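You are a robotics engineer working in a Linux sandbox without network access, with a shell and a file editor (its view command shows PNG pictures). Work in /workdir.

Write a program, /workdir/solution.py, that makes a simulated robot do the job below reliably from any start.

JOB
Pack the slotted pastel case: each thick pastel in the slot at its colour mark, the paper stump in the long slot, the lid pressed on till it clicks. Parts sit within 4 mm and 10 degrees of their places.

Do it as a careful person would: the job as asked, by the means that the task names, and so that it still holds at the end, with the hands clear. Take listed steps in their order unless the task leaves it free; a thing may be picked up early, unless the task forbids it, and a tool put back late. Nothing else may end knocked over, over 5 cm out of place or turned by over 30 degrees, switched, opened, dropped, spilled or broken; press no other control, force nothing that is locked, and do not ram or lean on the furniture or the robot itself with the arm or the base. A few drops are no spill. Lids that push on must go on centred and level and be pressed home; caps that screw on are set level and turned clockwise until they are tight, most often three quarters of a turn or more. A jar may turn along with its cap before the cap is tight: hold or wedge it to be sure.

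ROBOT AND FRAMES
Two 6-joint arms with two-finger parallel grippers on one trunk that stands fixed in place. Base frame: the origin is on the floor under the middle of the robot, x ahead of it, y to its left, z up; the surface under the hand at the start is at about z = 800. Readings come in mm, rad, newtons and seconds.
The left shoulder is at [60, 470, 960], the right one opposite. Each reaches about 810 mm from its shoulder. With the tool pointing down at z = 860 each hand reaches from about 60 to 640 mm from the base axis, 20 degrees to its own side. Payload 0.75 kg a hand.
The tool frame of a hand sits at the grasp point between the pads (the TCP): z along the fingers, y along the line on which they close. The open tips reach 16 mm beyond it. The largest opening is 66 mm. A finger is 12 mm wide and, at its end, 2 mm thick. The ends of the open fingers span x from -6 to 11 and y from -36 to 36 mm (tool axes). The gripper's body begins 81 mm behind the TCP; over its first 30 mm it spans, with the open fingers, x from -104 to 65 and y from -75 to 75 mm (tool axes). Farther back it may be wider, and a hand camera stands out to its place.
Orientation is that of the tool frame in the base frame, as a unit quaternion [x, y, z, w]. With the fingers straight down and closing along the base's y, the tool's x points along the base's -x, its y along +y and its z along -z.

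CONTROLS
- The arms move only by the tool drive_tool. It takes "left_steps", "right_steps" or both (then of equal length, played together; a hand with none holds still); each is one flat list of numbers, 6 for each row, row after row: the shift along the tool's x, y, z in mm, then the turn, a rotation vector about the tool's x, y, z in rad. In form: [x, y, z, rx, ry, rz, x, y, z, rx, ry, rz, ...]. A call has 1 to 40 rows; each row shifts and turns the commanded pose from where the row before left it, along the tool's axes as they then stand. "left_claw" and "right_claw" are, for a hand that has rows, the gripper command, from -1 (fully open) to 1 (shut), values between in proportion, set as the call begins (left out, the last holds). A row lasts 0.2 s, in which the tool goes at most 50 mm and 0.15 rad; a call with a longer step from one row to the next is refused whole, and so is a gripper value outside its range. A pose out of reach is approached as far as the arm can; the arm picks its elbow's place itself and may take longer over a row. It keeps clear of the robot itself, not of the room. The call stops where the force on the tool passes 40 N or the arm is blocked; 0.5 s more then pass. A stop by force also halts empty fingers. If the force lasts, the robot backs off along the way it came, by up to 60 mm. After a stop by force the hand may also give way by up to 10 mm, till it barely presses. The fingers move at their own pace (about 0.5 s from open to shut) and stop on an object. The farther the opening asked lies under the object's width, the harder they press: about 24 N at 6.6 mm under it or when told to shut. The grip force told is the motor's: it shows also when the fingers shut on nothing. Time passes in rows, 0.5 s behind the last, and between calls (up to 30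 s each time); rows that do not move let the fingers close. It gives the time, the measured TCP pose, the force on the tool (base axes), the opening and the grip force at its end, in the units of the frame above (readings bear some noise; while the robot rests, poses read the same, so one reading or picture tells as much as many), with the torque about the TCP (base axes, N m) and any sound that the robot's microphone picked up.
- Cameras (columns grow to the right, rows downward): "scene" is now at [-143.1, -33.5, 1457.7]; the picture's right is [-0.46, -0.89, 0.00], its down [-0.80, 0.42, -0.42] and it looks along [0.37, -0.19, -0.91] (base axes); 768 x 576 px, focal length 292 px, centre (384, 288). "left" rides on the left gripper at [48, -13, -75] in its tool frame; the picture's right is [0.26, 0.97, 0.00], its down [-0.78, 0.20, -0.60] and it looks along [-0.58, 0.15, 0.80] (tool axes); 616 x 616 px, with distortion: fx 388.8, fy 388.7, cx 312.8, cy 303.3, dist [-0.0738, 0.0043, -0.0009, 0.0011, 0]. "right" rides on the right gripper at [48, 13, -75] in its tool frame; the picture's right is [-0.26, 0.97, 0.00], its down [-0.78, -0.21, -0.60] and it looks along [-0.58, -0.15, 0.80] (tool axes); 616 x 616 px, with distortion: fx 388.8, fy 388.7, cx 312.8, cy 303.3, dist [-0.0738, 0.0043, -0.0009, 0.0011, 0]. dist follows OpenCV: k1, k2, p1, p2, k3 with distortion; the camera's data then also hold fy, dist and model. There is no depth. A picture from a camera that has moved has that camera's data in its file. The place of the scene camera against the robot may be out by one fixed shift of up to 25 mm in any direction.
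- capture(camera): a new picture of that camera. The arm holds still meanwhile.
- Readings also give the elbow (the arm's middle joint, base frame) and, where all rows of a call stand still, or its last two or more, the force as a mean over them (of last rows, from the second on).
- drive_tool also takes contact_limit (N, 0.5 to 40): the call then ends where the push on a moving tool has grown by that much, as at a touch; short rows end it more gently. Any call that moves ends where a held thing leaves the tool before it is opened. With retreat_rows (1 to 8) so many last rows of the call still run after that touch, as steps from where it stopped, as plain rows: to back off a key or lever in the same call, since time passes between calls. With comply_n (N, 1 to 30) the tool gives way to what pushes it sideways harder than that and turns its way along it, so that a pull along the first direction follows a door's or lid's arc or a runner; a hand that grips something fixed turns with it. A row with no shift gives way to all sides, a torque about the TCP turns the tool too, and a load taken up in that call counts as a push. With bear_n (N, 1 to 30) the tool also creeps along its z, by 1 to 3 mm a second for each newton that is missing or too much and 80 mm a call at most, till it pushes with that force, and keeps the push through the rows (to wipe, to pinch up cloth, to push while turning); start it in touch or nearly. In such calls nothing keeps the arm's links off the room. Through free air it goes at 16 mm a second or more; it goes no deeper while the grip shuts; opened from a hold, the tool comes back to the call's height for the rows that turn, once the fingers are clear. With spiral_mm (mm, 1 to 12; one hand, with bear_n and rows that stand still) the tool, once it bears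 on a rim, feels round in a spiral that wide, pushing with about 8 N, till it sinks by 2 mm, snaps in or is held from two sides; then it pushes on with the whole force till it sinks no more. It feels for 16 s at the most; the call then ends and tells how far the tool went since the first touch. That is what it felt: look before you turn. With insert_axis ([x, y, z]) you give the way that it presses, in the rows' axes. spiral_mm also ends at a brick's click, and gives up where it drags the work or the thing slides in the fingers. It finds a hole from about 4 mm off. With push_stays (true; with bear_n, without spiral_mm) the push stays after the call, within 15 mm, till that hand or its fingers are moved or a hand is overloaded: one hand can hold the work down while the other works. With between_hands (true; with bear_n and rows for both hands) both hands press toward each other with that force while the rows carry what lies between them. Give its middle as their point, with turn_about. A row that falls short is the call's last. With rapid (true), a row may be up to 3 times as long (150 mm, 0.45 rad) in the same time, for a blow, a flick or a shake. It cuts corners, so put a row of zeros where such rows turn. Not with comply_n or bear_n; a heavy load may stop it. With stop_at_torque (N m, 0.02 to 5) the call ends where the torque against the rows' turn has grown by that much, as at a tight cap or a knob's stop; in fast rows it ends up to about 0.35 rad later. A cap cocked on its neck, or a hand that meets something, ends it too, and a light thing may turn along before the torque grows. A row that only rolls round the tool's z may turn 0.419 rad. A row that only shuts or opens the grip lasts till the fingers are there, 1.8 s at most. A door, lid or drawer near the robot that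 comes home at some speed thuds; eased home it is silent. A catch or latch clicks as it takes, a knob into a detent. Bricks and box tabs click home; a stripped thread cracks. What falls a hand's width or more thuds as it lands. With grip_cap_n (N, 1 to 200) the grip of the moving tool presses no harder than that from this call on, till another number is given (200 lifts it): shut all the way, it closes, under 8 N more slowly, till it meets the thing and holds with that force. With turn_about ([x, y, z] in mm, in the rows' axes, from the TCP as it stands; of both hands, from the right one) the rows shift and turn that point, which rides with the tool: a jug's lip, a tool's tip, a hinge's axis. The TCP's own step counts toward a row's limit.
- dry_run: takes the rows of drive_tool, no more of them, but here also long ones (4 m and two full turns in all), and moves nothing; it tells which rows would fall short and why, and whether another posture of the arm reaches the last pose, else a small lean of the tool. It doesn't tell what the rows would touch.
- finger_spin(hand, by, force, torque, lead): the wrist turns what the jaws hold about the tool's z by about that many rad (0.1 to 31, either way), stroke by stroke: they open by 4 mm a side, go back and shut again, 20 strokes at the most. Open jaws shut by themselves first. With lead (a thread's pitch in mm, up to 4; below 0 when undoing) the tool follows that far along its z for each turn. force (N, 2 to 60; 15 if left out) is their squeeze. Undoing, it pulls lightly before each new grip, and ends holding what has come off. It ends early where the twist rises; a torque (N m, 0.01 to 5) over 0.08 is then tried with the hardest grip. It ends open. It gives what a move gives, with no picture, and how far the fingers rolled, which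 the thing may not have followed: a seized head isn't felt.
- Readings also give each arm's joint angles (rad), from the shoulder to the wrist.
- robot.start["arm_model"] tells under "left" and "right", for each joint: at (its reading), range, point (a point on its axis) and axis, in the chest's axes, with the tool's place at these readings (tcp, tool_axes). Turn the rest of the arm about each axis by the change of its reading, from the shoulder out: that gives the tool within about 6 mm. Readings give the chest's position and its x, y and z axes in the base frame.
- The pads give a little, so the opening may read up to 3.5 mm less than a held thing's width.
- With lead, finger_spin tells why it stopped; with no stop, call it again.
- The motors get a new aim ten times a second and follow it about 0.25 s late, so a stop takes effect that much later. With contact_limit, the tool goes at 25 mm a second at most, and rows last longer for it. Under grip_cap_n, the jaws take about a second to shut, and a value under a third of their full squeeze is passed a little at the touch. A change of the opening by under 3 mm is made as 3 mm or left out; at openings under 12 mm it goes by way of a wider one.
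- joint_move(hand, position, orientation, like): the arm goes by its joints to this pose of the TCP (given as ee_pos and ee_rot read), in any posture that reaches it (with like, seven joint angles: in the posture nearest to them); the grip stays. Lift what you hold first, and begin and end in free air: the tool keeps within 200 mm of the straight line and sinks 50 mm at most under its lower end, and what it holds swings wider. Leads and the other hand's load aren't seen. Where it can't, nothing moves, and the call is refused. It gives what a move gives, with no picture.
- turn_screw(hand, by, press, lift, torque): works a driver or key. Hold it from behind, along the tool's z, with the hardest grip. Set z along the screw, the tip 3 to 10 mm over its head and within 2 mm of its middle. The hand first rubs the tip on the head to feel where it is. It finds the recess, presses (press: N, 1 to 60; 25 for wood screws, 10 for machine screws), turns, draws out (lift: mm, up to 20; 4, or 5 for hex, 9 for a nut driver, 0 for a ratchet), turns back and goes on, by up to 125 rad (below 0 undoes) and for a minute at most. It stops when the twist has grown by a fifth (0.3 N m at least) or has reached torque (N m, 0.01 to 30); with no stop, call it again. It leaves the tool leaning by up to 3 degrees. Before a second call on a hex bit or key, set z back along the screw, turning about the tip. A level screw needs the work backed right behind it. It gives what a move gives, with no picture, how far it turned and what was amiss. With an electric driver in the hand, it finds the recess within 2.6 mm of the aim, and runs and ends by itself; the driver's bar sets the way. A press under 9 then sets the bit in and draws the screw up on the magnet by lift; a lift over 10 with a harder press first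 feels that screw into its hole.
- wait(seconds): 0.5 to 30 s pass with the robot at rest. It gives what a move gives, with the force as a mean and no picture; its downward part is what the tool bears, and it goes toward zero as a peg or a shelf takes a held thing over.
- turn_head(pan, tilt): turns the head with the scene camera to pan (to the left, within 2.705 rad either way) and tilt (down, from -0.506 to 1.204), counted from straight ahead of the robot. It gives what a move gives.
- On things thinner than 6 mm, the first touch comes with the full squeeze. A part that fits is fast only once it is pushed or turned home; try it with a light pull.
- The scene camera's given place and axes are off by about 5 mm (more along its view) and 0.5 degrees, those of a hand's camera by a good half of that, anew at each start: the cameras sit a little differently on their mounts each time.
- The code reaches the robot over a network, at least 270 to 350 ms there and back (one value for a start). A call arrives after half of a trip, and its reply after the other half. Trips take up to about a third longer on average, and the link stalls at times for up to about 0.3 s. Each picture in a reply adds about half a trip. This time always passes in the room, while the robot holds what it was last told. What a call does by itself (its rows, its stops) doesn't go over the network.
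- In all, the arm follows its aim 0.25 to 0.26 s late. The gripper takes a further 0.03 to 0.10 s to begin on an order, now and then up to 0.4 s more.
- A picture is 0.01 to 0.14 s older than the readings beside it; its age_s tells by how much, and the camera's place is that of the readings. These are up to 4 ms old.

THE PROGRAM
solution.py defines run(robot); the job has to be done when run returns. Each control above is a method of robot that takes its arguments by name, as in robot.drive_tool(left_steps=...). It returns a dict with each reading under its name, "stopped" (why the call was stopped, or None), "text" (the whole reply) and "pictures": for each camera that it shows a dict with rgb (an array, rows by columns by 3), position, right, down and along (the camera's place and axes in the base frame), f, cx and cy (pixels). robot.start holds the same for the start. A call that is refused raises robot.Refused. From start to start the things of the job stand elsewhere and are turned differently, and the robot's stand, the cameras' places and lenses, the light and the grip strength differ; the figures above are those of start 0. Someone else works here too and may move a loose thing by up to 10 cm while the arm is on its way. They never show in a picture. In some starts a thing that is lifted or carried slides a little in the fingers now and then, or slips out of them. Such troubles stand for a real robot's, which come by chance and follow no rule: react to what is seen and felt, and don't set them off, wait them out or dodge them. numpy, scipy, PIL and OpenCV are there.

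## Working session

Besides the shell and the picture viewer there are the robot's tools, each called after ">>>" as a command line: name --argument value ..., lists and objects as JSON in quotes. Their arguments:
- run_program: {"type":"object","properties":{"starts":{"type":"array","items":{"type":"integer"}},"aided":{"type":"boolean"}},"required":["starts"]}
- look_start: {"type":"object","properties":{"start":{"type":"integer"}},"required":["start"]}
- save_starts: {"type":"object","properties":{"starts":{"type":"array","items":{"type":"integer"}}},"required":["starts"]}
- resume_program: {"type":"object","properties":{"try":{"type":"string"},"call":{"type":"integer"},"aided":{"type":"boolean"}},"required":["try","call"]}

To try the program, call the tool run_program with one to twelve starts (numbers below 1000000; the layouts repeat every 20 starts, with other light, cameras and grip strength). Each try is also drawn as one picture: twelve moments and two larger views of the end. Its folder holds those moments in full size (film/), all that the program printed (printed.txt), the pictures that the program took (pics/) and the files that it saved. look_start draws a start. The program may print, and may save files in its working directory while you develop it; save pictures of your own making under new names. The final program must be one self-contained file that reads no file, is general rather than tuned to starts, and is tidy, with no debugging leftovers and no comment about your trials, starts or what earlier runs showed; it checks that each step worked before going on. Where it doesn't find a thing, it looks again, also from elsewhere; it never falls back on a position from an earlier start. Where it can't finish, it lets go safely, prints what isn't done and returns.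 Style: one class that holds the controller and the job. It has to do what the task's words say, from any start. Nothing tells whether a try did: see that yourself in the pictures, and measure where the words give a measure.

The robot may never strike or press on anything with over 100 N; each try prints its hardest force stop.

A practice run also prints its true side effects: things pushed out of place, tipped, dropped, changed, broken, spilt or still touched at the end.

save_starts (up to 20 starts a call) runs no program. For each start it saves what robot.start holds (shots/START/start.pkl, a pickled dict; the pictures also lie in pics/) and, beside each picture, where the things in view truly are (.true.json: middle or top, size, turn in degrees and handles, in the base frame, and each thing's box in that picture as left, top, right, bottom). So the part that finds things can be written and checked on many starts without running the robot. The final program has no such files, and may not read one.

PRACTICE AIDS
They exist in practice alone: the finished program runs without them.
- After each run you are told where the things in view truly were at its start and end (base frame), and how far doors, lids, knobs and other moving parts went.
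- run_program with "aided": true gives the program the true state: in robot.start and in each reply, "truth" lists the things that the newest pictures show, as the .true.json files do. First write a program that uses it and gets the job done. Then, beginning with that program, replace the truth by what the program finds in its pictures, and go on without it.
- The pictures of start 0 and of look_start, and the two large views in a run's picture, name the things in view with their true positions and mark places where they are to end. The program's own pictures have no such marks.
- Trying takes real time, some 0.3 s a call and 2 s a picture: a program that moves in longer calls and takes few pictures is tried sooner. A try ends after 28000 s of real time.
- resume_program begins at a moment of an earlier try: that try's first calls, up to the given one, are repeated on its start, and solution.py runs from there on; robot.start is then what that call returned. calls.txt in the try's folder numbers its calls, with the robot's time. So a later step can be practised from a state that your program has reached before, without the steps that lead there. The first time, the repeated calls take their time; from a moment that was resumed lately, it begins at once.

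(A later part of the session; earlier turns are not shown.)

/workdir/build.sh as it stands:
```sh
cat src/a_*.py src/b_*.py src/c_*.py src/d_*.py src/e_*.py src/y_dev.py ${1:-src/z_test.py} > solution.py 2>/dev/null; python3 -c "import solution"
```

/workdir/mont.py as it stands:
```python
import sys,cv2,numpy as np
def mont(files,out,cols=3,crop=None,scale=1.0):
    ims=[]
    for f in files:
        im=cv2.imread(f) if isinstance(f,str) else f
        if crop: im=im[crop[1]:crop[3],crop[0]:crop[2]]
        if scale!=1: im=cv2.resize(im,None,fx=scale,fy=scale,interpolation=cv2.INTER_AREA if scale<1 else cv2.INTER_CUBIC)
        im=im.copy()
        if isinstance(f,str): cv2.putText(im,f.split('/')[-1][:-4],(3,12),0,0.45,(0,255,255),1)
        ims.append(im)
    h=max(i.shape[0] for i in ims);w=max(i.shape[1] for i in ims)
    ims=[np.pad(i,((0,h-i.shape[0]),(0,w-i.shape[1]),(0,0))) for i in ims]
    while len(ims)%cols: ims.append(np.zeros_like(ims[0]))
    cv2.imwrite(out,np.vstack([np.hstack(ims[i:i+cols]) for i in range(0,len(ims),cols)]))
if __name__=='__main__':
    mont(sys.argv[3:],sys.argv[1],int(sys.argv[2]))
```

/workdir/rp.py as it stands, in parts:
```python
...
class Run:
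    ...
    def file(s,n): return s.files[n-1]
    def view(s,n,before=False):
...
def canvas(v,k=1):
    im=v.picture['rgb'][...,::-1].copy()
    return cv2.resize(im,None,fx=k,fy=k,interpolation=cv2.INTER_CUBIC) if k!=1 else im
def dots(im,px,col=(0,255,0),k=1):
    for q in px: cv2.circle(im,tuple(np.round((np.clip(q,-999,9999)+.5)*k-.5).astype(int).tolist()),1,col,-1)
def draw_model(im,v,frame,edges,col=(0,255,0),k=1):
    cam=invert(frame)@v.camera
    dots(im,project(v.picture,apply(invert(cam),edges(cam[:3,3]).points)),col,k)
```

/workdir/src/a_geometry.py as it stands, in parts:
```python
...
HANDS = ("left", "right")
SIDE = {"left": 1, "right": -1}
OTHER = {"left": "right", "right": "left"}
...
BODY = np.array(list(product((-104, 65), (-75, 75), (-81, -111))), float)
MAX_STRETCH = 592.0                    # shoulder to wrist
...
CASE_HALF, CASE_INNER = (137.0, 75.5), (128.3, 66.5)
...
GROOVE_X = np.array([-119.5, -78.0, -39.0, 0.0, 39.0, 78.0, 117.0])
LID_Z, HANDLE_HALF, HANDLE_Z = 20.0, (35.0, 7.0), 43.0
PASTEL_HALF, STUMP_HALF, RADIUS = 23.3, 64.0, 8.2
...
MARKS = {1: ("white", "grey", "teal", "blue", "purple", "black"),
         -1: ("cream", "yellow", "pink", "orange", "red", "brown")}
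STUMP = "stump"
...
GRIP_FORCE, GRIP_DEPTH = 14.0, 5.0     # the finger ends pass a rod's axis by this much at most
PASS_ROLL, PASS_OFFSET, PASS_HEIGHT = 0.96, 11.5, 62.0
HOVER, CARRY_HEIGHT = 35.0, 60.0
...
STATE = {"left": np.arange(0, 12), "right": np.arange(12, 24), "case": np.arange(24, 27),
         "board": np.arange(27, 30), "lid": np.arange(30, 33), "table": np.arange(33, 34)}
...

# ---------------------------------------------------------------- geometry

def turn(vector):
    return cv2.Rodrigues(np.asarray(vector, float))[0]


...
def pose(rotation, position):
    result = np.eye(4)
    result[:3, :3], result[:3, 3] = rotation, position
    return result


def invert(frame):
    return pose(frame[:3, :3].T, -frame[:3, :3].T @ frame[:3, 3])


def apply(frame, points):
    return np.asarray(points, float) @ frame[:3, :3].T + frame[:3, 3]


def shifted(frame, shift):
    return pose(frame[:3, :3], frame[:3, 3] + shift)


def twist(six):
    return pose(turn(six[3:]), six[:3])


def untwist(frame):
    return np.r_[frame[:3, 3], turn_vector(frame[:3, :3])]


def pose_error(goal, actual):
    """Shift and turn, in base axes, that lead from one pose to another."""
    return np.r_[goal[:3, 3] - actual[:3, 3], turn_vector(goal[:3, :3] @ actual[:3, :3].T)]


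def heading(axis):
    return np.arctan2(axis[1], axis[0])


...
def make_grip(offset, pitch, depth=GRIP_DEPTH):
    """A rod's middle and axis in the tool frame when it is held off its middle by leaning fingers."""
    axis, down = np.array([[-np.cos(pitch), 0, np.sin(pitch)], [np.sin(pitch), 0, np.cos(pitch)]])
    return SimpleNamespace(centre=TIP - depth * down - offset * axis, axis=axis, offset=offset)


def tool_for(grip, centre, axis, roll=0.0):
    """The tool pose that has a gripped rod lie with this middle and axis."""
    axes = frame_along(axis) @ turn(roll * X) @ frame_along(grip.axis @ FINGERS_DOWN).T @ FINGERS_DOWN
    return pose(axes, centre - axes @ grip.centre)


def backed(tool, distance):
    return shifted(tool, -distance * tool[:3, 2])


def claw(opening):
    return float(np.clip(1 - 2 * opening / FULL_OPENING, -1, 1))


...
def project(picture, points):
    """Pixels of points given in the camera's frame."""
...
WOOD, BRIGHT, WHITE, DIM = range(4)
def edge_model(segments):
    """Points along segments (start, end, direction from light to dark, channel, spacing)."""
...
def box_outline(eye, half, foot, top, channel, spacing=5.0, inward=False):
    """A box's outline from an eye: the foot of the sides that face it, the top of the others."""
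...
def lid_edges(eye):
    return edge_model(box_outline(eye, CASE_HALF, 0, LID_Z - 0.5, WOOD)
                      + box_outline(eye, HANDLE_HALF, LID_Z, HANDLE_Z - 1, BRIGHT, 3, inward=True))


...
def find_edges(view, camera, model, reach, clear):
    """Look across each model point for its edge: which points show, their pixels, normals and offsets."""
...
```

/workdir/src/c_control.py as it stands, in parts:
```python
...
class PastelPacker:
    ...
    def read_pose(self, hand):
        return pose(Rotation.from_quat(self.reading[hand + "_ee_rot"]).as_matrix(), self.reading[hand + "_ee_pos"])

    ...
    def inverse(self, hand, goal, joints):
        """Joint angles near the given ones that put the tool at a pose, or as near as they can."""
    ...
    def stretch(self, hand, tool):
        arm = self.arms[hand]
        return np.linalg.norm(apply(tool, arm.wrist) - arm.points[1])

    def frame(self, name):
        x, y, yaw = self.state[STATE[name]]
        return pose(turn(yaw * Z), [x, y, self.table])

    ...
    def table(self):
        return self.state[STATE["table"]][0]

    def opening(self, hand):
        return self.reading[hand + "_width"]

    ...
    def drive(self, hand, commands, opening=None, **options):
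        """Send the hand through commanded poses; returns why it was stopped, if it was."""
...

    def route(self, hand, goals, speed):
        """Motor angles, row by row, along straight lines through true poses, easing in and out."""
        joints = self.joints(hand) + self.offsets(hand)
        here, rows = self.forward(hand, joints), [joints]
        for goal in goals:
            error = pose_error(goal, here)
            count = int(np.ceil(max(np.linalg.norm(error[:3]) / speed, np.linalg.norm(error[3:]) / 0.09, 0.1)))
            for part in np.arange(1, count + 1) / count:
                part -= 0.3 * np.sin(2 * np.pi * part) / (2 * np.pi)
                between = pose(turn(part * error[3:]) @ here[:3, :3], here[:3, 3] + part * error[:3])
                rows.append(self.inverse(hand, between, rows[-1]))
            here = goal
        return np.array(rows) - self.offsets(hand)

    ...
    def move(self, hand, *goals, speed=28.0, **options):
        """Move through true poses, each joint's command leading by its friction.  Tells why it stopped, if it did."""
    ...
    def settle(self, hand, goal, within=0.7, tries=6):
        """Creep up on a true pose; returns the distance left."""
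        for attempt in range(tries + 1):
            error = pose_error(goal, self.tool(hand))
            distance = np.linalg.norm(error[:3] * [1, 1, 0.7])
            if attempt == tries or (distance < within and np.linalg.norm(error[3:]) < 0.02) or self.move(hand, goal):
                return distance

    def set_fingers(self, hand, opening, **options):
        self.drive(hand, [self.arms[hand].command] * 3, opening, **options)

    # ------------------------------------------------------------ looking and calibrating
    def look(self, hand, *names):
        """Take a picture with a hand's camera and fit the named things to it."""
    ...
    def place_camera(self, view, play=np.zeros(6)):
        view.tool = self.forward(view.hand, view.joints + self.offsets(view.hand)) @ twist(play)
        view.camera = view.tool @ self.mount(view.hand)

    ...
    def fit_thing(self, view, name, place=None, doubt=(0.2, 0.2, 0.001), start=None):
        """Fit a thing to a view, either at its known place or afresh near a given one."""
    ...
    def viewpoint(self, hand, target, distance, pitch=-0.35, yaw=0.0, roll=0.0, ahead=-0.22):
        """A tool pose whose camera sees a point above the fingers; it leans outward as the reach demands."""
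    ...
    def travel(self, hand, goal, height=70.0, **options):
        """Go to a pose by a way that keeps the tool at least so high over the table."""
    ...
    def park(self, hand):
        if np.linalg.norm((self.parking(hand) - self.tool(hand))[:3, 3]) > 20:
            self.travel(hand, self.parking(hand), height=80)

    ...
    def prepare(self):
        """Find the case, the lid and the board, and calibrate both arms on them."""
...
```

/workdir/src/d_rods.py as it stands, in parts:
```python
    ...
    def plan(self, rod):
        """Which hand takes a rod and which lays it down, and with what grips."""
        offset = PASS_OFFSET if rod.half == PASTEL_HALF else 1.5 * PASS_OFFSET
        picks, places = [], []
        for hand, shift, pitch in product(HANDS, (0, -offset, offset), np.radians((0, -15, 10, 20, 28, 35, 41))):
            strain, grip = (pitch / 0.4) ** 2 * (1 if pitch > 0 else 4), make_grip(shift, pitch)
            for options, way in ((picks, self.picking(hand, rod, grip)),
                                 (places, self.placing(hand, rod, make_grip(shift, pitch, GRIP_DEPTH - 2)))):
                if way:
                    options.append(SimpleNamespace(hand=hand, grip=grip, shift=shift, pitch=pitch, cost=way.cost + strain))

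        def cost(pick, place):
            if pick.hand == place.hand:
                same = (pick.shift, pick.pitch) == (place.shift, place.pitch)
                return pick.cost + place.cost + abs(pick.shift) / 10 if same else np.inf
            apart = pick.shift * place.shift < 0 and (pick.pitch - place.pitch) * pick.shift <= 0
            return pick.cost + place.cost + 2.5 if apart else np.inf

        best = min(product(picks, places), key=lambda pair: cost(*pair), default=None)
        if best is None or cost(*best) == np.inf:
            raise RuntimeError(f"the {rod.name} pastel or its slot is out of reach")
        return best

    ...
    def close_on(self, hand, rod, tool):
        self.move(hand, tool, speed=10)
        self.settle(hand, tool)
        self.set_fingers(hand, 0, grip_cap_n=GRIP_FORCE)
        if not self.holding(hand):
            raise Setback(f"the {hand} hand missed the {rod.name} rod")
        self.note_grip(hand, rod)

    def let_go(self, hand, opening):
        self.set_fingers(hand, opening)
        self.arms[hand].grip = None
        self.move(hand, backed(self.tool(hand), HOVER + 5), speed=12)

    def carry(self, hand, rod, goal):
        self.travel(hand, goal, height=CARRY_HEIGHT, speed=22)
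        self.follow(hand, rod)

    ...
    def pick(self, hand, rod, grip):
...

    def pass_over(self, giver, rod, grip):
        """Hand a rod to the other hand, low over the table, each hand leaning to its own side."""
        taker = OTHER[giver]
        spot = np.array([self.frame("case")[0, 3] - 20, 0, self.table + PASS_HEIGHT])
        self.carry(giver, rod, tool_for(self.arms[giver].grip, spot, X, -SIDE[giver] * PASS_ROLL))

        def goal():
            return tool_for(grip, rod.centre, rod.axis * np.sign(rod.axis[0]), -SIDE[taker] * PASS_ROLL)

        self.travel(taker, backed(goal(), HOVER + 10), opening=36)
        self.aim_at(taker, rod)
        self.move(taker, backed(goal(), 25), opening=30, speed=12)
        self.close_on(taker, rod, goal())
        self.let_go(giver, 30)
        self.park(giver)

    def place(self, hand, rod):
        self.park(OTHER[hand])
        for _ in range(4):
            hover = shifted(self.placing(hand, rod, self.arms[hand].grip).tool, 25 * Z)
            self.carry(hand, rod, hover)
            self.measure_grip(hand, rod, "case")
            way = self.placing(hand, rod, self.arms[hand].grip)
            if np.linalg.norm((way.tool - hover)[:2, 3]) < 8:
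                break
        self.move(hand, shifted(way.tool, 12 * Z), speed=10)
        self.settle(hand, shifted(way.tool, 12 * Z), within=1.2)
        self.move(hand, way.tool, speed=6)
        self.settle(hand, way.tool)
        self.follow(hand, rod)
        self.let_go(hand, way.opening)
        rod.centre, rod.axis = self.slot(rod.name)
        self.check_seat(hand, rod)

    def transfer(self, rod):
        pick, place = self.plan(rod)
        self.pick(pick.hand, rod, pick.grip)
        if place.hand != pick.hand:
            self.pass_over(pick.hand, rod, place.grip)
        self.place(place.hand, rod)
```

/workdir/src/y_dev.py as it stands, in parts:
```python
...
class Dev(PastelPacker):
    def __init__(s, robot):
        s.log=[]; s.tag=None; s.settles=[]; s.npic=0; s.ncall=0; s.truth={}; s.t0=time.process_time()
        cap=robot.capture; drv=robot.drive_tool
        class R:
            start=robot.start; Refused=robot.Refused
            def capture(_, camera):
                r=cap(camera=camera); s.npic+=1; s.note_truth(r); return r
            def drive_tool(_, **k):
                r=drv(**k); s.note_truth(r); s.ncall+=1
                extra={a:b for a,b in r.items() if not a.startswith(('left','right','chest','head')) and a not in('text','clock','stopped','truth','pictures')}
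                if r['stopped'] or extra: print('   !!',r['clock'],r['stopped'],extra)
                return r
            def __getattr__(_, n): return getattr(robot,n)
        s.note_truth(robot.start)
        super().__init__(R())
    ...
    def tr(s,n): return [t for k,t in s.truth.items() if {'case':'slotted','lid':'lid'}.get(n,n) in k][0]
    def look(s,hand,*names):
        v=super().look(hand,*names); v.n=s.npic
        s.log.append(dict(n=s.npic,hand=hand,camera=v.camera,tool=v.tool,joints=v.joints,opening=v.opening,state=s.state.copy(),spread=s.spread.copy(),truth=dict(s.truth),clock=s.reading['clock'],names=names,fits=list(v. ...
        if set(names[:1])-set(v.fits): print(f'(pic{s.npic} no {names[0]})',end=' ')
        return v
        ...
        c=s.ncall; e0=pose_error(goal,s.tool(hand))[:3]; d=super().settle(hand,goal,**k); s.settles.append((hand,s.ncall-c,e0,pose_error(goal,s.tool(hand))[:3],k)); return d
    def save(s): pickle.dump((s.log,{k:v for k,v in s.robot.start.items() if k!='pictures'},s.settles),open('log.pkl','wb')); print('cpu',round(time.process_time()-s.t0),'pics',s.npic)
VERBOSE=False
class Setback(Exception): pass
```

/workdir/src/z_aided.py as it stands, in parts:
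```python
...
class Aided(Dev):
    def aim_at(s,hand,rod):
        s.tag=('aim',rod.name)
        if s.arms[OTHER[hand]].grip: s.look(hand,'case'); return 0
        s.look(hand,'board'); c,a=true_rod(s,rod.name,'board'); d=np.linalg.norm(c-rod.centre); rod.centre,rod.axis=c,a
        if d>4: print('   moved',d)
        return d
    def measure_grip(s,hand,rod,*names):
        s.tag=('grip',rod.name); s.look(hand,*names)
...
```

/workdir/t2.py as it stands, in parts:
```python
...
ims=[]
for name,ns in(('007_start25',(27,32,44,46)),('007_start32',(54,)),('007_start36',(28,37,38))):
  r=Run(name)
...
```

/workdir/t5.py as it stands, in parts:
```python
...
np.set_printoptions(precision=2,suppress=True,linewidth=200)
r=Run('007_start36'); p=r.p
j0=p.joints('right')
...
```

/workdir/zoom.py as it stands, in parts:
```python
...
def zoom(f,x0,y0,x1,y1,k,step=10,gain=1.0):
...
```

```bash
cd /workdir && python3 - <<'E'
import re
p='src/c_control.py'; s=open(p).read()
old=s[s.index("        arm = self.arms[hand]\n        for first in range(0, len(commands), 40):"):s.index("    def route(")]
new='''        arm, chain = self.arms[hand], [self.arms[hand].command]
        for command in commands:
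            start, error = chain[-1], pose_error(command, chain[-1])
            count = int(1 + max(np.linalg.norm(error[:3]) / 48, np.linalg.norm(error[3:]) / 0.145))
            chain += [advanced(start, error * (k + 1) / count) for k in range(count)]
        if opening is not None:
            options[hand + "_claw"] = claw(opening)
        for first in range(0, len(chain) - 1, 40):
            rows = chain[first:first + 41]
            options[hand + "_steps"] = [float(v) for a, b in zip(rows, rows[1:]) for v in untwist(invert(a) @ b)]
            self.reading.update(self.robot.drive_tool(**options))
            arm.command = rows[-1]
            if self.reading["stopped"]:
                arm.command, arm.way = self.read_pose(hand), np.zeros(6)
                return self.reading["stopped"]
        return None

'''
s=s.replace(old,new)
s=s.replace('''                between = pose(turn(part * error[3:]) @ here[:3, :3], here[:3, 3] + part * error[:3])
                rows.append(self.inverse(hand, between, rows[-1]))''','''                rows.append(self.inverse(hand, advanced(here, part * error), rows[-1]))''')
s=s.replace('''        self.drive(hand, [self.arms[hand].command] * 3, opening, **options)
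''','''        """Open or shut the fingers on the spot, and wait till they are there or have stopped on something."""
        for attempt in range(4):
            before = self.opening(hand)
            self.drive(hand, [self.arms[hand].command] * 2, opening, **options)
            if abs(self.opening(hand) - opening) < 2 or (attempt and abs(self.opening(hand) - before) < 1.5):
                return
''')
open(p,'w').write(s)
p='src/a_geometry.py'; s=open(p).read()
s=s.replace('''def heading(axis):''','''def advanced(frame, change):
    return pose(turn(change[3:]) @ frame[:3, :3], frame[:3, 3] + change[:3])


def heading(axis):''')
s=s.replace('''# ---------------------------------------------------------------- geometry
''','''class Setback(Exception):
    """A step has not worked; the robot has to look round again."""


# ---------------------------------------------------------------- geometry
''')
open(p,'w').write(s)
p='src/y_dev.py'; s=open(p).read()
s=s.replace("class Setback(Exception): pass\n","")
open(p,'w').write(s)
p='src/d_rods.py'; s=open(p).read()
old=s[s.index("    def pass_over("):s.index("    def place(")]
new='''    def meeting(self, grips):
        """Where a rod is to change hands, each leaning to its own side with its wrist well bent."""
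        best = None
        for aside, yaw, dip in sorted(product((0, -1, 1), (0, -1, 1), (0, 1, 2)), key=np.linalg.norm):
            cost = np.linalg.norm((aside, yaw, dip))
            if best and cost > best.cost:
                break
            spot, axis = np.array([PASS_X, 70.0 * aside, 0.0]), turn(0.3 * yaw * Z) @ turn(0.25 * dip * Y) @ X
            tools = {hand: tool_for(grip, spot, axis, -SIDE[hand] * PASS_ROLL) for hand, grip in grips.items()}
            rise = self.table + max(PASS_HEIGHT, *(45 - apply(tool, BODY)[:, 2].min() for tool in tools.values()))
            for hand, tool in tools.items():
                rows = self.route(hand, [shifted(tool, rise * Z)], 200)
                cost += (max(0.65 - rows[:, 4].min(), 0) / 0.1) ** 2 + (max(abs(rows[:, 3]).max() - 1.8, 0) / 0.2) ** 2
            if best is None or cost < best.cost:
                best = SimpleNamespace(cost=cost, spot=spot + rise * Z, axis=axis)
        return best.spot, best.axis

    def pass_over(self, giver, rod, grip):
        """Hand a rod to the other hand, low over the table."""
        taker = OTHER[giver]
        spot, axis = self.meeting({giver: self.arms[giver].grip, taker: grip})
        self.carry(giver, rod, tool_for(self.arms[giver].grip, spot, axis, -SIDE[giver] * PASS_ROLL))
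        self.measure_grip(giver, rod, "case")

        def goal():
            return tool_for(grip, rod.centre, rod.axis * np.sign(rod.axis[0]), -SIDE[taker] * PASS_ROLL)

        self.travel(taker, backed(goal(), HOVER + 10), opening=46)
        self.aim_at(taker, rod)
        self.move(taker, backed(goal(), 20), opening=34, speed=12)
        self.aim_at(taker, rod)
        self.close_on(taker, rod, goal())
        self.let_go(giver, 30)
        self.park(giver)

'''
s=s.replace(old,new)
s=s.replace('''            strain, grip = (pitch / 0.4) ** 2 * (1 if pitch > 0 else 4), make_grip(shift, pitch)''','''            strain, grip = (pitch / 0.4) ** 2 * (1 if pitch > 0 else 4), make_grip(shift, pitch)''')
s=s.replace('''            self.pass_over(pick.hand, rod, place.grip)''','''            self.pass_over(pick.hand, rod, make_grip(place.shift, place.pitch, PASS_DEPTH))''')
open(p,'w').write(s)
p='src/a_geometry.py'; s=open(p).read()
s=s.replace("PASS_ROLL, PASS_OFFSET, PASS_HEIGHT = 0.96, 11.5, 62.0","PASS_X, PASS_HEIGHT, PASS_ROLL, PASS_OFFSET, PASS_DEPTH = 420.0, 62.0, 0.96, 11.5, 7.0")
open(p,'w').write(s)
E
cat > src/z_lid.py <<'E'
class L(Dev):
    def rel(s):
        a,b=s.tr('lid'),s.tr('case'); M=invert(pose(turn(np.radians(b['yaw'])*Z),[*b['centre'][:2],800]))
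        return apply(M,a['centre']),round((a['yaw']-b['yaw']+90)%180-90,1),b['centre'],b['yaw']
def run(robot):
    p=L(robot); s=p; hand='right'
    try:
        p.prepare(); p.park('left')
        def spot(name,z):
            f=s.frame(name); return apply(f,[0,0,z]),f[:3,0]*np.sign(f[1,0])
        for pitch in np.radians((0,10,20,28,35)):
            grip=make_grip(0,pitch,7)
            if all(s.stretch(hand,tool_for(grip,*spot(n,z)))<MAX_STRETCH-8 for n,z in(('lid',32),('case',44),('case',90))): break
        print('pitch',pitch,s.tr('lid'),s.tr('case'))
        s.tag=('lid','case'); s.travel(hand,backed(tool_for(grip,*spot('case',44)),110),opening=66); s.look(hand,'case')
        s.tag=('lid','aim'); s.travel(hand,backed(tool_for(grip,*spot('lid',32)),110),opening=66); s.look(hand,'lid')
        s.travel(hand,backed(tool_for(grip,*spot('lid',32)),35)); s.look(hand,'lid')
        t=tool_for(grip,*spot('lid',32)); s.move(hand,t,speed=10,opening=30); s.settle(hand,t); s.set_fingers(hand,0,grip_cap_n=200); print('w',s.opening(hand))
        s.move(hand,shifted(t,50*Z),speed=10); s.tag=('lid','held'); s.look(hand); print(s.tr('lid'),pose_error(shifted(t,50*Z),s.tool(hand)))
        s.move(hand,tool_for(grip,*spot('case',75)),speed=20); s.settle(hand,tool_for(grip,*spot('case',75))); s.look(hand); 
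        c,a=spot('case',20); s.travel('left',s.viewpoint('left',c+70*a,270,-.1,0,-.75,ahead=-.3),opening=66); s.look('left'); print(s.rel())
        for z in (57,50,46,44):
            t=tool_for(grip,*spot('case',z)); s.move(hand,t,speed=4)
            if z==57: s.settle(hand,t)
            txt=s.reading['text']; s.look('left'); print(z,pose_error(s.tool(hand),t)*[1,1,1,57,57,57],s.reading['right_wrist_force'],s.rel(),[l for l in txt.split('\n') if 'ound' in l or 'lick' in l])
        for z in (40,35,30,25):
            t=tool_for(grip,*spot('case',44)); s.drive(hand,[shifted(s.arms[hand].command,-1.5*k*Z) for k in (1,2,3,3,3)])
            txt=s.reading['text']; s.look('left'); print(z,pose_error(s.tool(hand),t)*[1,1,1,57,57,57],s.reading['right_wrist_force'],s.rel(),[l for l in txt.split('\n') if 'ound' in l or 'lick' in l])
            if 'lick' in txt: print(txt); break
        s.move(hand,shifted(s.tool(hand),0*Z)); s.let_go(hand,40); s.look('left'); print(s.rel())
    except Exception: traceback.print_exc(file=__import__('sys').stdout)
    p.save()
E
./build.sh src/z_lid.py
```

```text
(no output)
```

>>> run_program --starts '[8]' --aided true

```text
start 8: the program ran to its end; ended at 133 s after 81 calls; force stops 0; side effects: none; picture: runs/008_start8/film.png
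truly, at the start (base frame, mm): slotted pastel case middle [327.0, -83.0, 810.0], turned -88.0 degrees; thick cream pastel middle [317.0, 147.0, 814.0], turned 6.0 degrees; thick yellow pastel middle [374.0, 310.0, 814.0], turned 6.0 degrees; thick pink pastel middle [391.0, 155.0, 814.0], turned 6.0 degrees; thick orange pastel middle [301.0, 302.0, 814.0], turned 6.0 degrees; thick red pastel middle [305.0, 263.0, 814.0], turned 6.0 degrees; thick brown pastel middle [313.0, 186.0, 814.0], turned 6.0 degrees; thick white pastel middle [382.0, 233.0, 814.0], turned 6.0 degrees; thick grey pastel middle [378.0, 272.0, 814.0], turned 6.0 degrees; thick teal pastel middle [309.0, 225.0, 814.0], turned 6.0 degrees; thick blue pastel middle [321.0, 108.0, 814.0], turned 6.0 degrees; thick purple pastel middle [387.0, 194.0, 814.0], turned 6.0 degrees; thick black pastel middle [395.0, 116.0, 814.0], turned 6.0 degrees; thick paper stump middle [333.0, 347.0, 814.0], turned 6.0 degrees; pastel case lid middle [369.0, -398.0, 821.0], turned -103.0 degrees; oak moulding sample middle [530.0, -45.0, 805.0], turned 108.0 degrees
truly, at the end (base frame, mm): slotted pastel case middle [327.0, -83.0, 810.0], turned -88.0 degrees; thick cream pastel middle [317.0, 147.0, 814.0], turned 6.0 degrees; thick yellow pastel middle [374.0, 310.0, 814.0], turned 6.0 degrees; thick pink pastel middle [391.0, 155.0, 814.0], turned 6.0 degrees; thick orange pastel middle [301.0, 302.0, 814.0], turned 6.0 degrees; thick red pastel middle [305.0, 263.0, 814.0], turned 6.0 degrees; thick brown pastel middle [313.0, 186.0, 814.0], turned 6.0 degrees; thick white pastel middle [382.0, 233.0, 814.0], turned 6.0 degrees; thick grey pastel middle [378.0, 272.0, 814.0], turned 6.0 degrees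; thick teal pastel middle [309.0, 225.0, 814.0], turned 6.0 degrees; thick blue pastel middle [321.0, 108.0, 814.0], turned 6.0 degrees; thick purple pastel middle [387.0, 194.0, 814.0], turned 6.0 degrees; thick black pastel middle [395.0, 116.0, 814.0], turned 6.0 degrees; thick paper stump middle [333.0, 347.0, 814.0], turned 6.0 degrees; pastel case lid middle [327.0, -83.0, 838.0], turned -88.0 degrees; ribbed sorting board middle [346.0, 229.0, 805.0], turned -84.0 degrees
pitch 0.0 {'name': 'pastel case lid', 'centre': [369.0, -398.0, 821.0], 'size': [274.0, 151.0, 43.0], 'yaw': -103.0, 'tilt': 0, 'foot_top_z': [800.0, 843.0]} {'name': 'slotted pastel case', 'centre': [327.0, -83.0, 810.0], 'size': [274.0, 151.0, 21.0], 'yaw': -88.0, 'tilt': 0, 'foot_top_z': [800.0, 821.0]}
(pic20 no lid) (pic21 no lid) w 15.4
{'name': 'pastel case lid', 'centre': [370.0, -399.0, 871.0], 'size': [274.0, 151.0, 43.0], 'yaw': -103.0, 'tilt': 1, 'foot_top_z': [848.0, 893.0]} [ 1.1 -0.3  1.   0.  -0.   0. ]
(array([ 0.,  1., 68.]), 0.0, [327.0, -83.0, 810.0], -88.0)
57 [-0.3 -0.3 -0.1  0.   0.   0.2] [-2.2, -1.4, -0.6] (array([ 1.,  1., 48.]), 0.0, [327.0, -83.0, 810.0], -88.0) []
50 [ 0.3 -0.1  0.5  0.2 -0.1 -0.1] [0.2, 0.4, 2.5] (array([ 1.,  1., 42.]), 0.0, [327.0, -83.0, 810.0], -88.0) []
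46 [-0.8 -0.1  1.6  0.   0.2 -0.1] [-1.2, -2.5, 4.3] (array([ 0.,  0., 39.]), 0.0, [327.0, -84.0, 810.0], -88.0) []
44 [-0.3  0.2  3.5  0.1  0.1 -0.1] [-3.5, -5.1, 10.1] (array([ 0.,  1., 39.]), 0.0, [327.0, -84.0, 810.0], -88.0) []
40 [0.2 1.  3.1 0.2 0.  0. ] [-5.1, -6.6, 15.2] (array([-1.,  1., 39.]), 0.0, [327.0, -84.0, 810.0], -88.0) []
   !! 121.7 None {'heard': 'snap'}
35 [-0.2  0.8  2.2  0.1 -0.   0. ] [-5.9, -9.2, 24.8] (array([ 0.,  0., 38.]), 0.0, [327.0, -83.0, 810.0], -88.0) []
30 [-0.4  1.4  0.7  0.4 -0.4  0.2] [-7.9, -9.8, 27.0] (array([ 0.,  0., 38.]), 0.0, [327.0, -83.0, 810.0], -88.0) []
25 [-0.4  3.2 -3.4  0.6 -0.5  0.2] [-7.2, -8.7, 26.0] (array([ 0.,  0., 38.]), 0.0, [327.0, -83.0, 810.0], -88.0) []
(array([ 0.,  0., 38.]), 0.0, [327.0, -83.0, 810.0], -88.0)
cpu 6 pics 33
```

```bash
cd /workdir && cat > t6.py <<'E'
from rp import *
r=Run('008_start8'); ims=[]
for n in (19,20,21,22,23,24,25,33):
    v=r.view(n); p=r.p; im=canvas(v); e=r.e[n]
    draw_model(im,v,p.frame('case'),case_edges)
    if n in(20,21):
        draw_model(im,v,p.frame('lid'),lid_edges,(0,0,255)); f=p.fit_thing(v,'lid'); print(f.count,f.shown,f.share,f.surprise)
    ims.append(im)
mont(ims,'/tmp/m.png',4,scale=0.8)
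E
python3 t6.py
```

```text
95 136 0.0 30.014535634931967
76 120 0.32075471698113206 59.27010059419826
```

View /tmp/m.png

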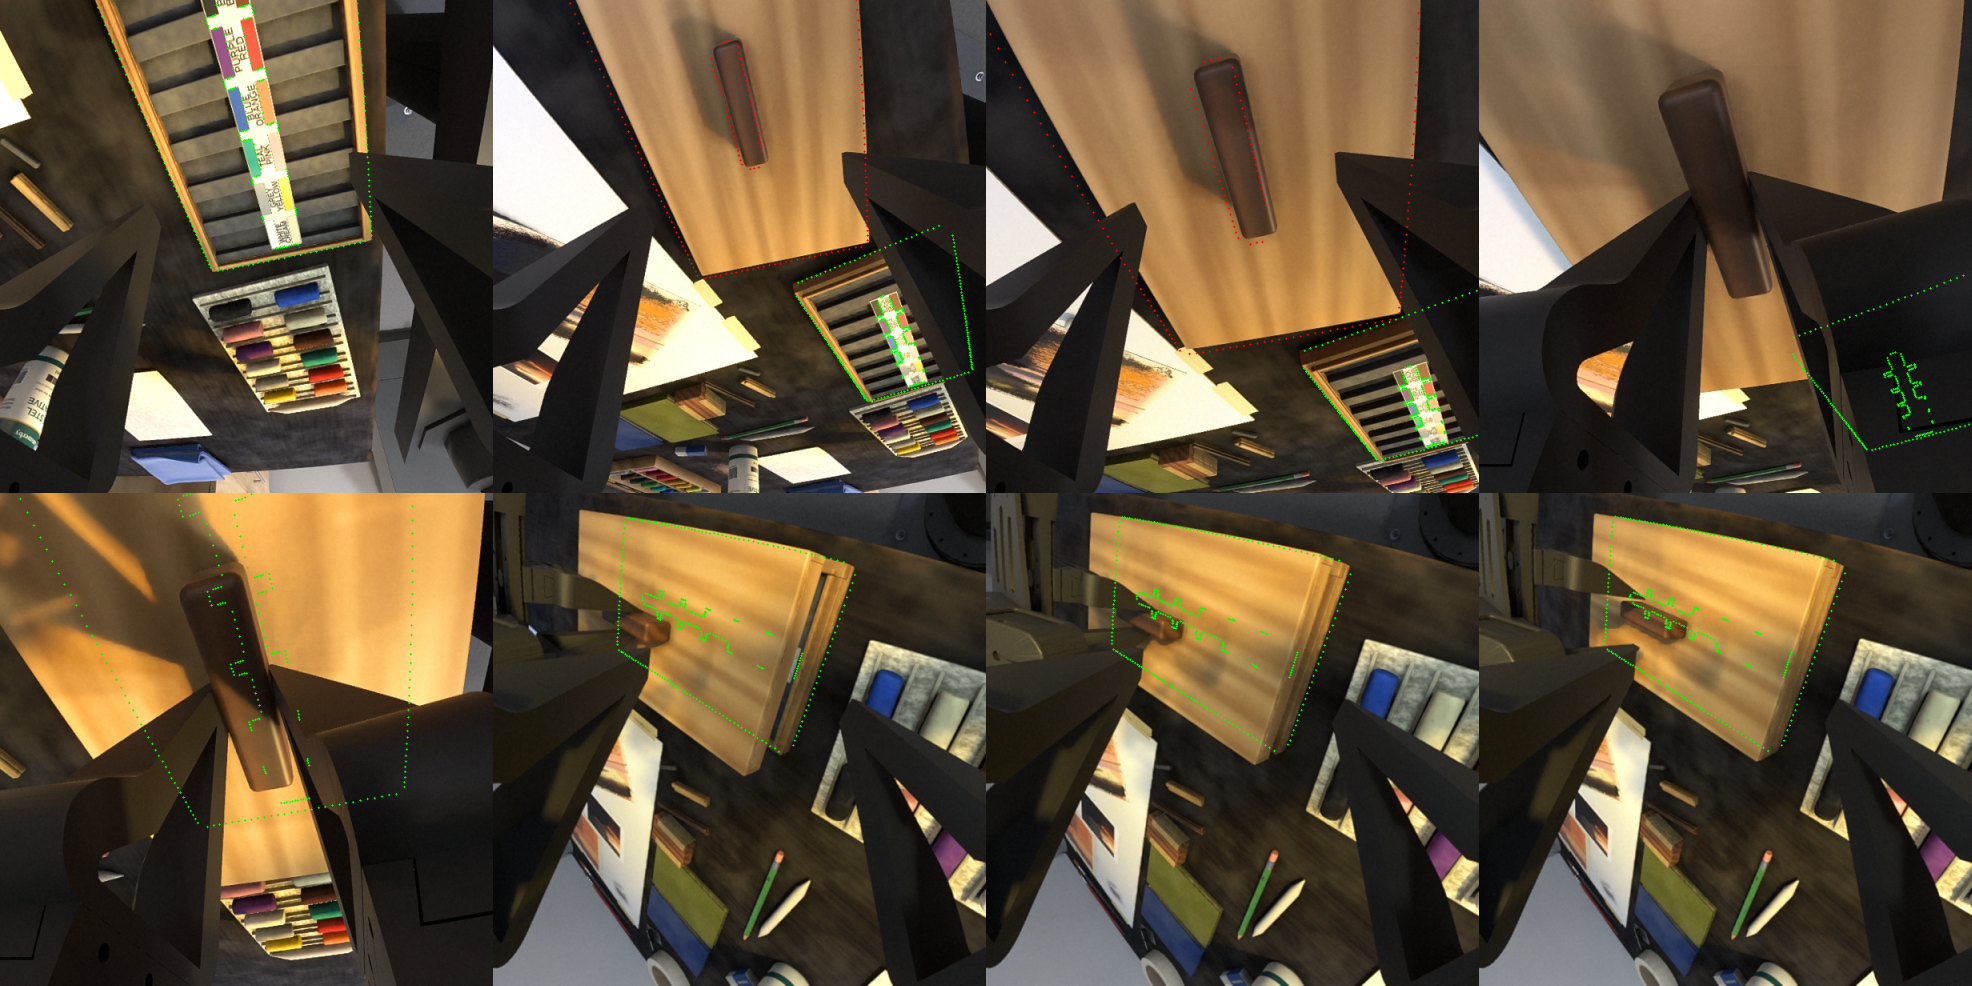

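```bash
cd /workdir && cat > t7.py <<'E'
from rp import *
from scipy.optimize import least_squares
np.set_printoptions(precision=2,suppress=True,linewidth=200)
# fit lid dimensions with the true lid place (relative to the case's estimate) free per run
V=[]
for name in ('008_start8','006_start8','007_start25','007_start32','007_start36'):
    r=Run(name)
    for e in r.log:
        if e['hand']!='right' or e['n']>(21 if name[:3]=='008' else 14): continue
        v=r.view(e['n']); p=r.p; p.state=r.log[-1]['state'].copy() if name[:3]!='008' else r.e[19]['state'].copy(); p.place_camera(v)
        c=apply(invert(v.camera),p.frame('lid')[:3,3]); q=project(v.picture,c)
        if 100<q[0]<500 and 30<q[1]<330 and c[2]<400: V.append((name,v,p.state[STATE['lid']].copy(),p.table))
print([(n,v.n) for n,v,_,_ in V])
names=sorted({n for n,*_ in V})
def model(d,eye):
    return edge_model(box_outline(eye,d[0:2],0,d[2],WOOD)+box_outline(eye,d[3:5],d[2],d[5],BRIGHT,3,inward=True))
def pts(x,k,counts=None):
    n,v,pl,tz=V[k]; o=x[6+6*k:12+6*k]
    cam=invert(pose(turn(pl[2]*Z),[pl[0],pl[1],tz]))@v.camera
    return twist(o)@cam
x=np.r_[137,75.5,19.5,35,7,42,np.zeros(6*len(V))]
for reach in (12,8,5,3,3):
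    obs=[]
    for k,(n,v,pl,tz) in enumerate(V):
        cam=pts(x,k); m=model(x[:6],cam[:3,3]); sh,px,nm,off,found=find_edges(v,cam,m,reach,v.clear)
        d=[(model(x[:6]+1e-4*np.eye(6)[i],cam[:3,3]).points-m.points)/1e-4 for i in range(6)]
        obs.append((m.points[sh][found],np.array(d)[:,sh][:,found],(px+nm*off[:,None])[found],nm[found]))
    x0=x.copy()
    def res(x):
        out=[]
        for k,(P,D,q,nm) in enumerate(obs):
            P=P+np.tensordot(x[:6]-x0[:6],D,1)
            e=((project(V[k][1].picture,apply(invert(pts(x,k)),P))-q)*nm).sum(1); out.append(np.sign(e)*np.sqrt(np.log1p(e*e)))
            out.append(x[6+6*k:12+6*k]/[2,2,.3,.002,.002,.01]*2)
        return np.concatenate(out)
    x=least_squares(res,x).x+1e-6; print(x[:6])
print(x[6:].reshape(-1,6)*[1,1,1,57,57,57])
ims=[]
for k in (1,2,3):
    v=V[k][1]; cam=pts(x,k); im=canvas(v); dots(im,project(v.picture,apply(invert(cam),model(x[:6],cam[:3,3]).points))); ims.append(im[:480])
mont(ims,'/tmp/m.png',3)
E
python3 t7.py
```

```text
[('008_start8', 2), ('008_start8', 9), ('008_start8', 10), ('008_start8', 20), ('008_start8', 21), ('006_start8', 2), ('006_start8', 9), ('006_start8', 10), ('007_start25', 2), ('007_start25', 9), ('007_start25', 10), ('007_start32', 2), ('007_start32', 9), ('007_start36', 9), ('007_start36', 10)]
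[137.96  75.95  14.46  34.62   7.39  39.45]
[138.01  75.99  14.31  34.67   7.42  39.26]
[138.    75.99  14.32  34.67   7.44  39.2 ]
[138.    75.99  14.31  34.67   7.45  39.18]
[138.01  75.99  14.31  34.67   7.45  39.16]
[[-1.28  1.64  0.01  0.01  0.07 -0.09]
 [-1.17  1.03  0.14  0.02  0.03  0.01]
 [-0.62  0.41 -0.34 -0.02 -0.01  0.02]
 [ 0.29  2.15 -0.05  0.06  0.01 -0.03]
 [ 0.43  2.49 -0.22  0.09  0.02 -0.05]
 [-1.13  2.08  0.23  0.01  0.06 -0.16]
 [-1.16  1.34  0.26  0.01  0.02 -0.04]
 [-0.38  0.64 -0.26 -0.02 -0.01  0.  ]
 [-0.41  2.03  0.15  0.02 -0.01  0.05]
 [-0.43  1.22  0.27  0.01 -0.02  0.03]
 [-0.38  0.35 -0.14 -0.01 -0.02  0.08]
 [ 1.06  0.13  0.2   0.04  0.01 -0.13]
 [ 0.8   0.29  0.25  0.03 -0.   -0.04]
 [-0.76  1.66  0.03  0.02  0.01  0.05]
 [-0.41  0.23 -0.29 -0.01  0.    0.04]]
```

```bash
cd /workdir && sed -i 's/box_outline(eye,d\[0:2\],0,d\[2\],WOOD)/box_outline(eye,(137+d[0]-137,75.5+d[0]-137),d[1],d[2],WOOD)/; s/x=np.r_\[137,75.5,19.5/x=np.r_[137,3,16.5/' t7.py && python3 t7.py | head -7 | tail -3; python3 -c "
from rp import *; from zoom import zoom
r=Run('008_start8')
mont([zoom(r.file(24),330,30,500,380,3,gain=1.3),zoom(r.file(25),330,30,500,380,3,gain=1.3),zoom(r.file(33),330,30,500,380,3,gain=1.3)],'/tmp/m2.png',3)"
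```

```text
[136.88  -9.92  15.86  34.57   7.46  39.71]
[136.88  -9.93  15.87  34.57   7.46  39.72]
[[-1.07  1.89  0.06  0.04  0.07 -0.07]
```

View /tmp/m2.png

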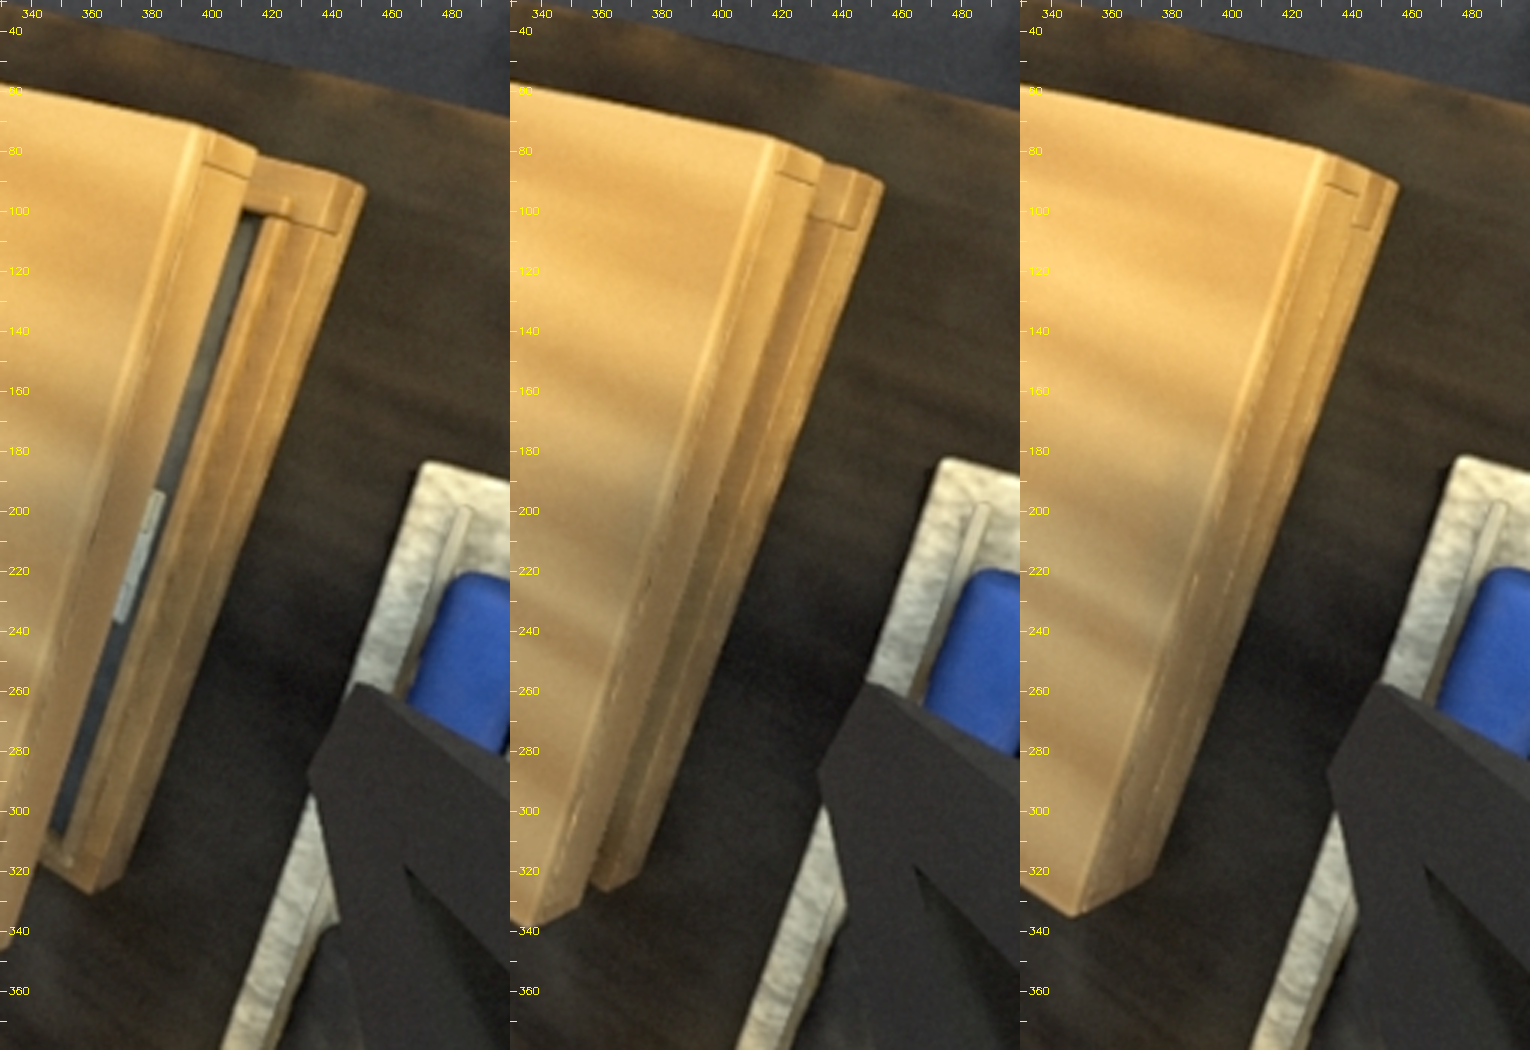

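```bash
cd /workdir && python3 - <<'E'
p='src/a_geometry.py'; s=open(p).read()
s=s.replace("LID_Z, HANDLE_HALF, HANDLE_Z = 20.0, (35.0, 7.0), 43.0","LID_EDGE_Z, LID_Z, LID_SEAT_Z, HANDLE_HALF, HANDLE_Z = 15.5, 20.0, 17.0, (34.6, 7.45), 43.0")
s=s.replace("box_outline(eye, CASE_HALF, 0, LID_Z - 0.5, WOOD)","box_outline(eye, CASE_HALF, 0, LID_EDGE_Z, WOOD)").replace("HANDLE_HALF, LID_Z, HANDLE_Z - 1, BRIGHT","HANDLE_HALF, LID_Z - 1, HANDLE_Z - 3.3, BRIGHT")
open(p,'w').write(s)
p='src/y_dev.py'; s=open(p).read()
s=s.replace("if set(names[:1])-set(v.fits): print(f'(pic{s.npic} no {names[0]})',end=' ')","if set(names[:1])-set(v.fits): s.nofit.append(s.npic)")
s=s.replace("s.log=[];","s.log=[]; s.nofit=[];").replace("print('cpu',round(time.process_time()-s.t0),'pics',s.npic)","print('cpu',round(time.process_time()-s.t0),'pics',s.npic,'nofit',len(s.nofit))")
open(p,'w').write(s)
E
cat > src/z_aided.py <<'E'
def true_rod(p,name,ref):
    t=p.tr('thick '+name if name!=STUMP else 'thick paper'); b=p.tr(ref)
    est=p.frame(ref); yaw=np.radians(b['yaw'])
    if np.cos(yaw-p.state[STATE[ref]][2])<0: yaw+=np.pi
    M=est@invert(pose(turn(yaw*Z),[*b['centre'][:2],800])); a=np.radians(t['yaw'])
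    return apply(M,t['centre']),M[:3,:3]@[np.cos(a),np.sin(a),0]
class Aided(Dev):
    def aim_at(s,hand,rod):
        if s.arms[OTHER[hand]].grip: s.tag=('pass',rod.name); s.look(hand,'case'); return 0
        s.tag=('aim',rod.name); s.look(hand,'board'); c,a=true_rod(s,rod.name,'board'); d=np.linalg.norm(c-rod.centre); rod.centre,rod.axis=c,a
        if d>4: print('moved',rod.name,round(d))
        return d
    def measure_grip(s,hand,rod,*names):
        s.tag=('grip',rod.name); s.look(hand,*names)
    def check_seat(s,hand,rod):
        s.tag=('seat',rod.name); s.look(hand,'case'); c,a=true_rod(s,rod.name,'case'); t=s.tr('thick '+rod.name if rod.name!=STUMP else 'thick paper')
        e=apply(invert(s.frame('case')),c)-apply(invert(s.frame('case')),rod.centre)
        if abs(e).max()>2.5: print(rod.name,e)
def run(robot):
    p=Aided(robot)
    try:
        p.prepare()
        p.tag=('survey',)
        for dx,dy in((-75,-110),(25,-110),(110,-110),(110,70),(25,70),(-75,70)):
            p.travel('left',p.viewpoint('left',p.frame('board')[:3,3]+[dx,dy,10],250,-.1,ahead=-.35),opening=66); p.look('left','board','case')
        for n in MARKS[1]+MARKS[-1]+(STUMP,):
            c,a=true_rod(p,n,'board'); p.rods.append(SimpleNamespace(name=n,centre=c,axis=a,half=STUMP_HALF if n==STUMP else PASTEL_HALF))
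        for rod in p.rods:
            try: p.transfer(rod)
            except (Setback,RuntimeError) as e:
                print(e,p.npic,p.opening('left'),p.opening('right'))
                for h in HANDS:
                    p.let_go(h,30); p.park(h)
        p.park('left'); p.tag=('inspect',)
        for dx,dy in((-20,-70),(50,-70),(50,70),(-20,70)):
            p.travel('right',p.viewpoint('right',p.frame('case')[:3,3]+[dx,dy,10],200,-.1,ahead=-.35),opening=66); p.look('right','case')
    except Exception: print(traceback.format_exc()[-400:])
    p.save()
E
./build.sh src/z_aided.py
```

```text
(no output)
```

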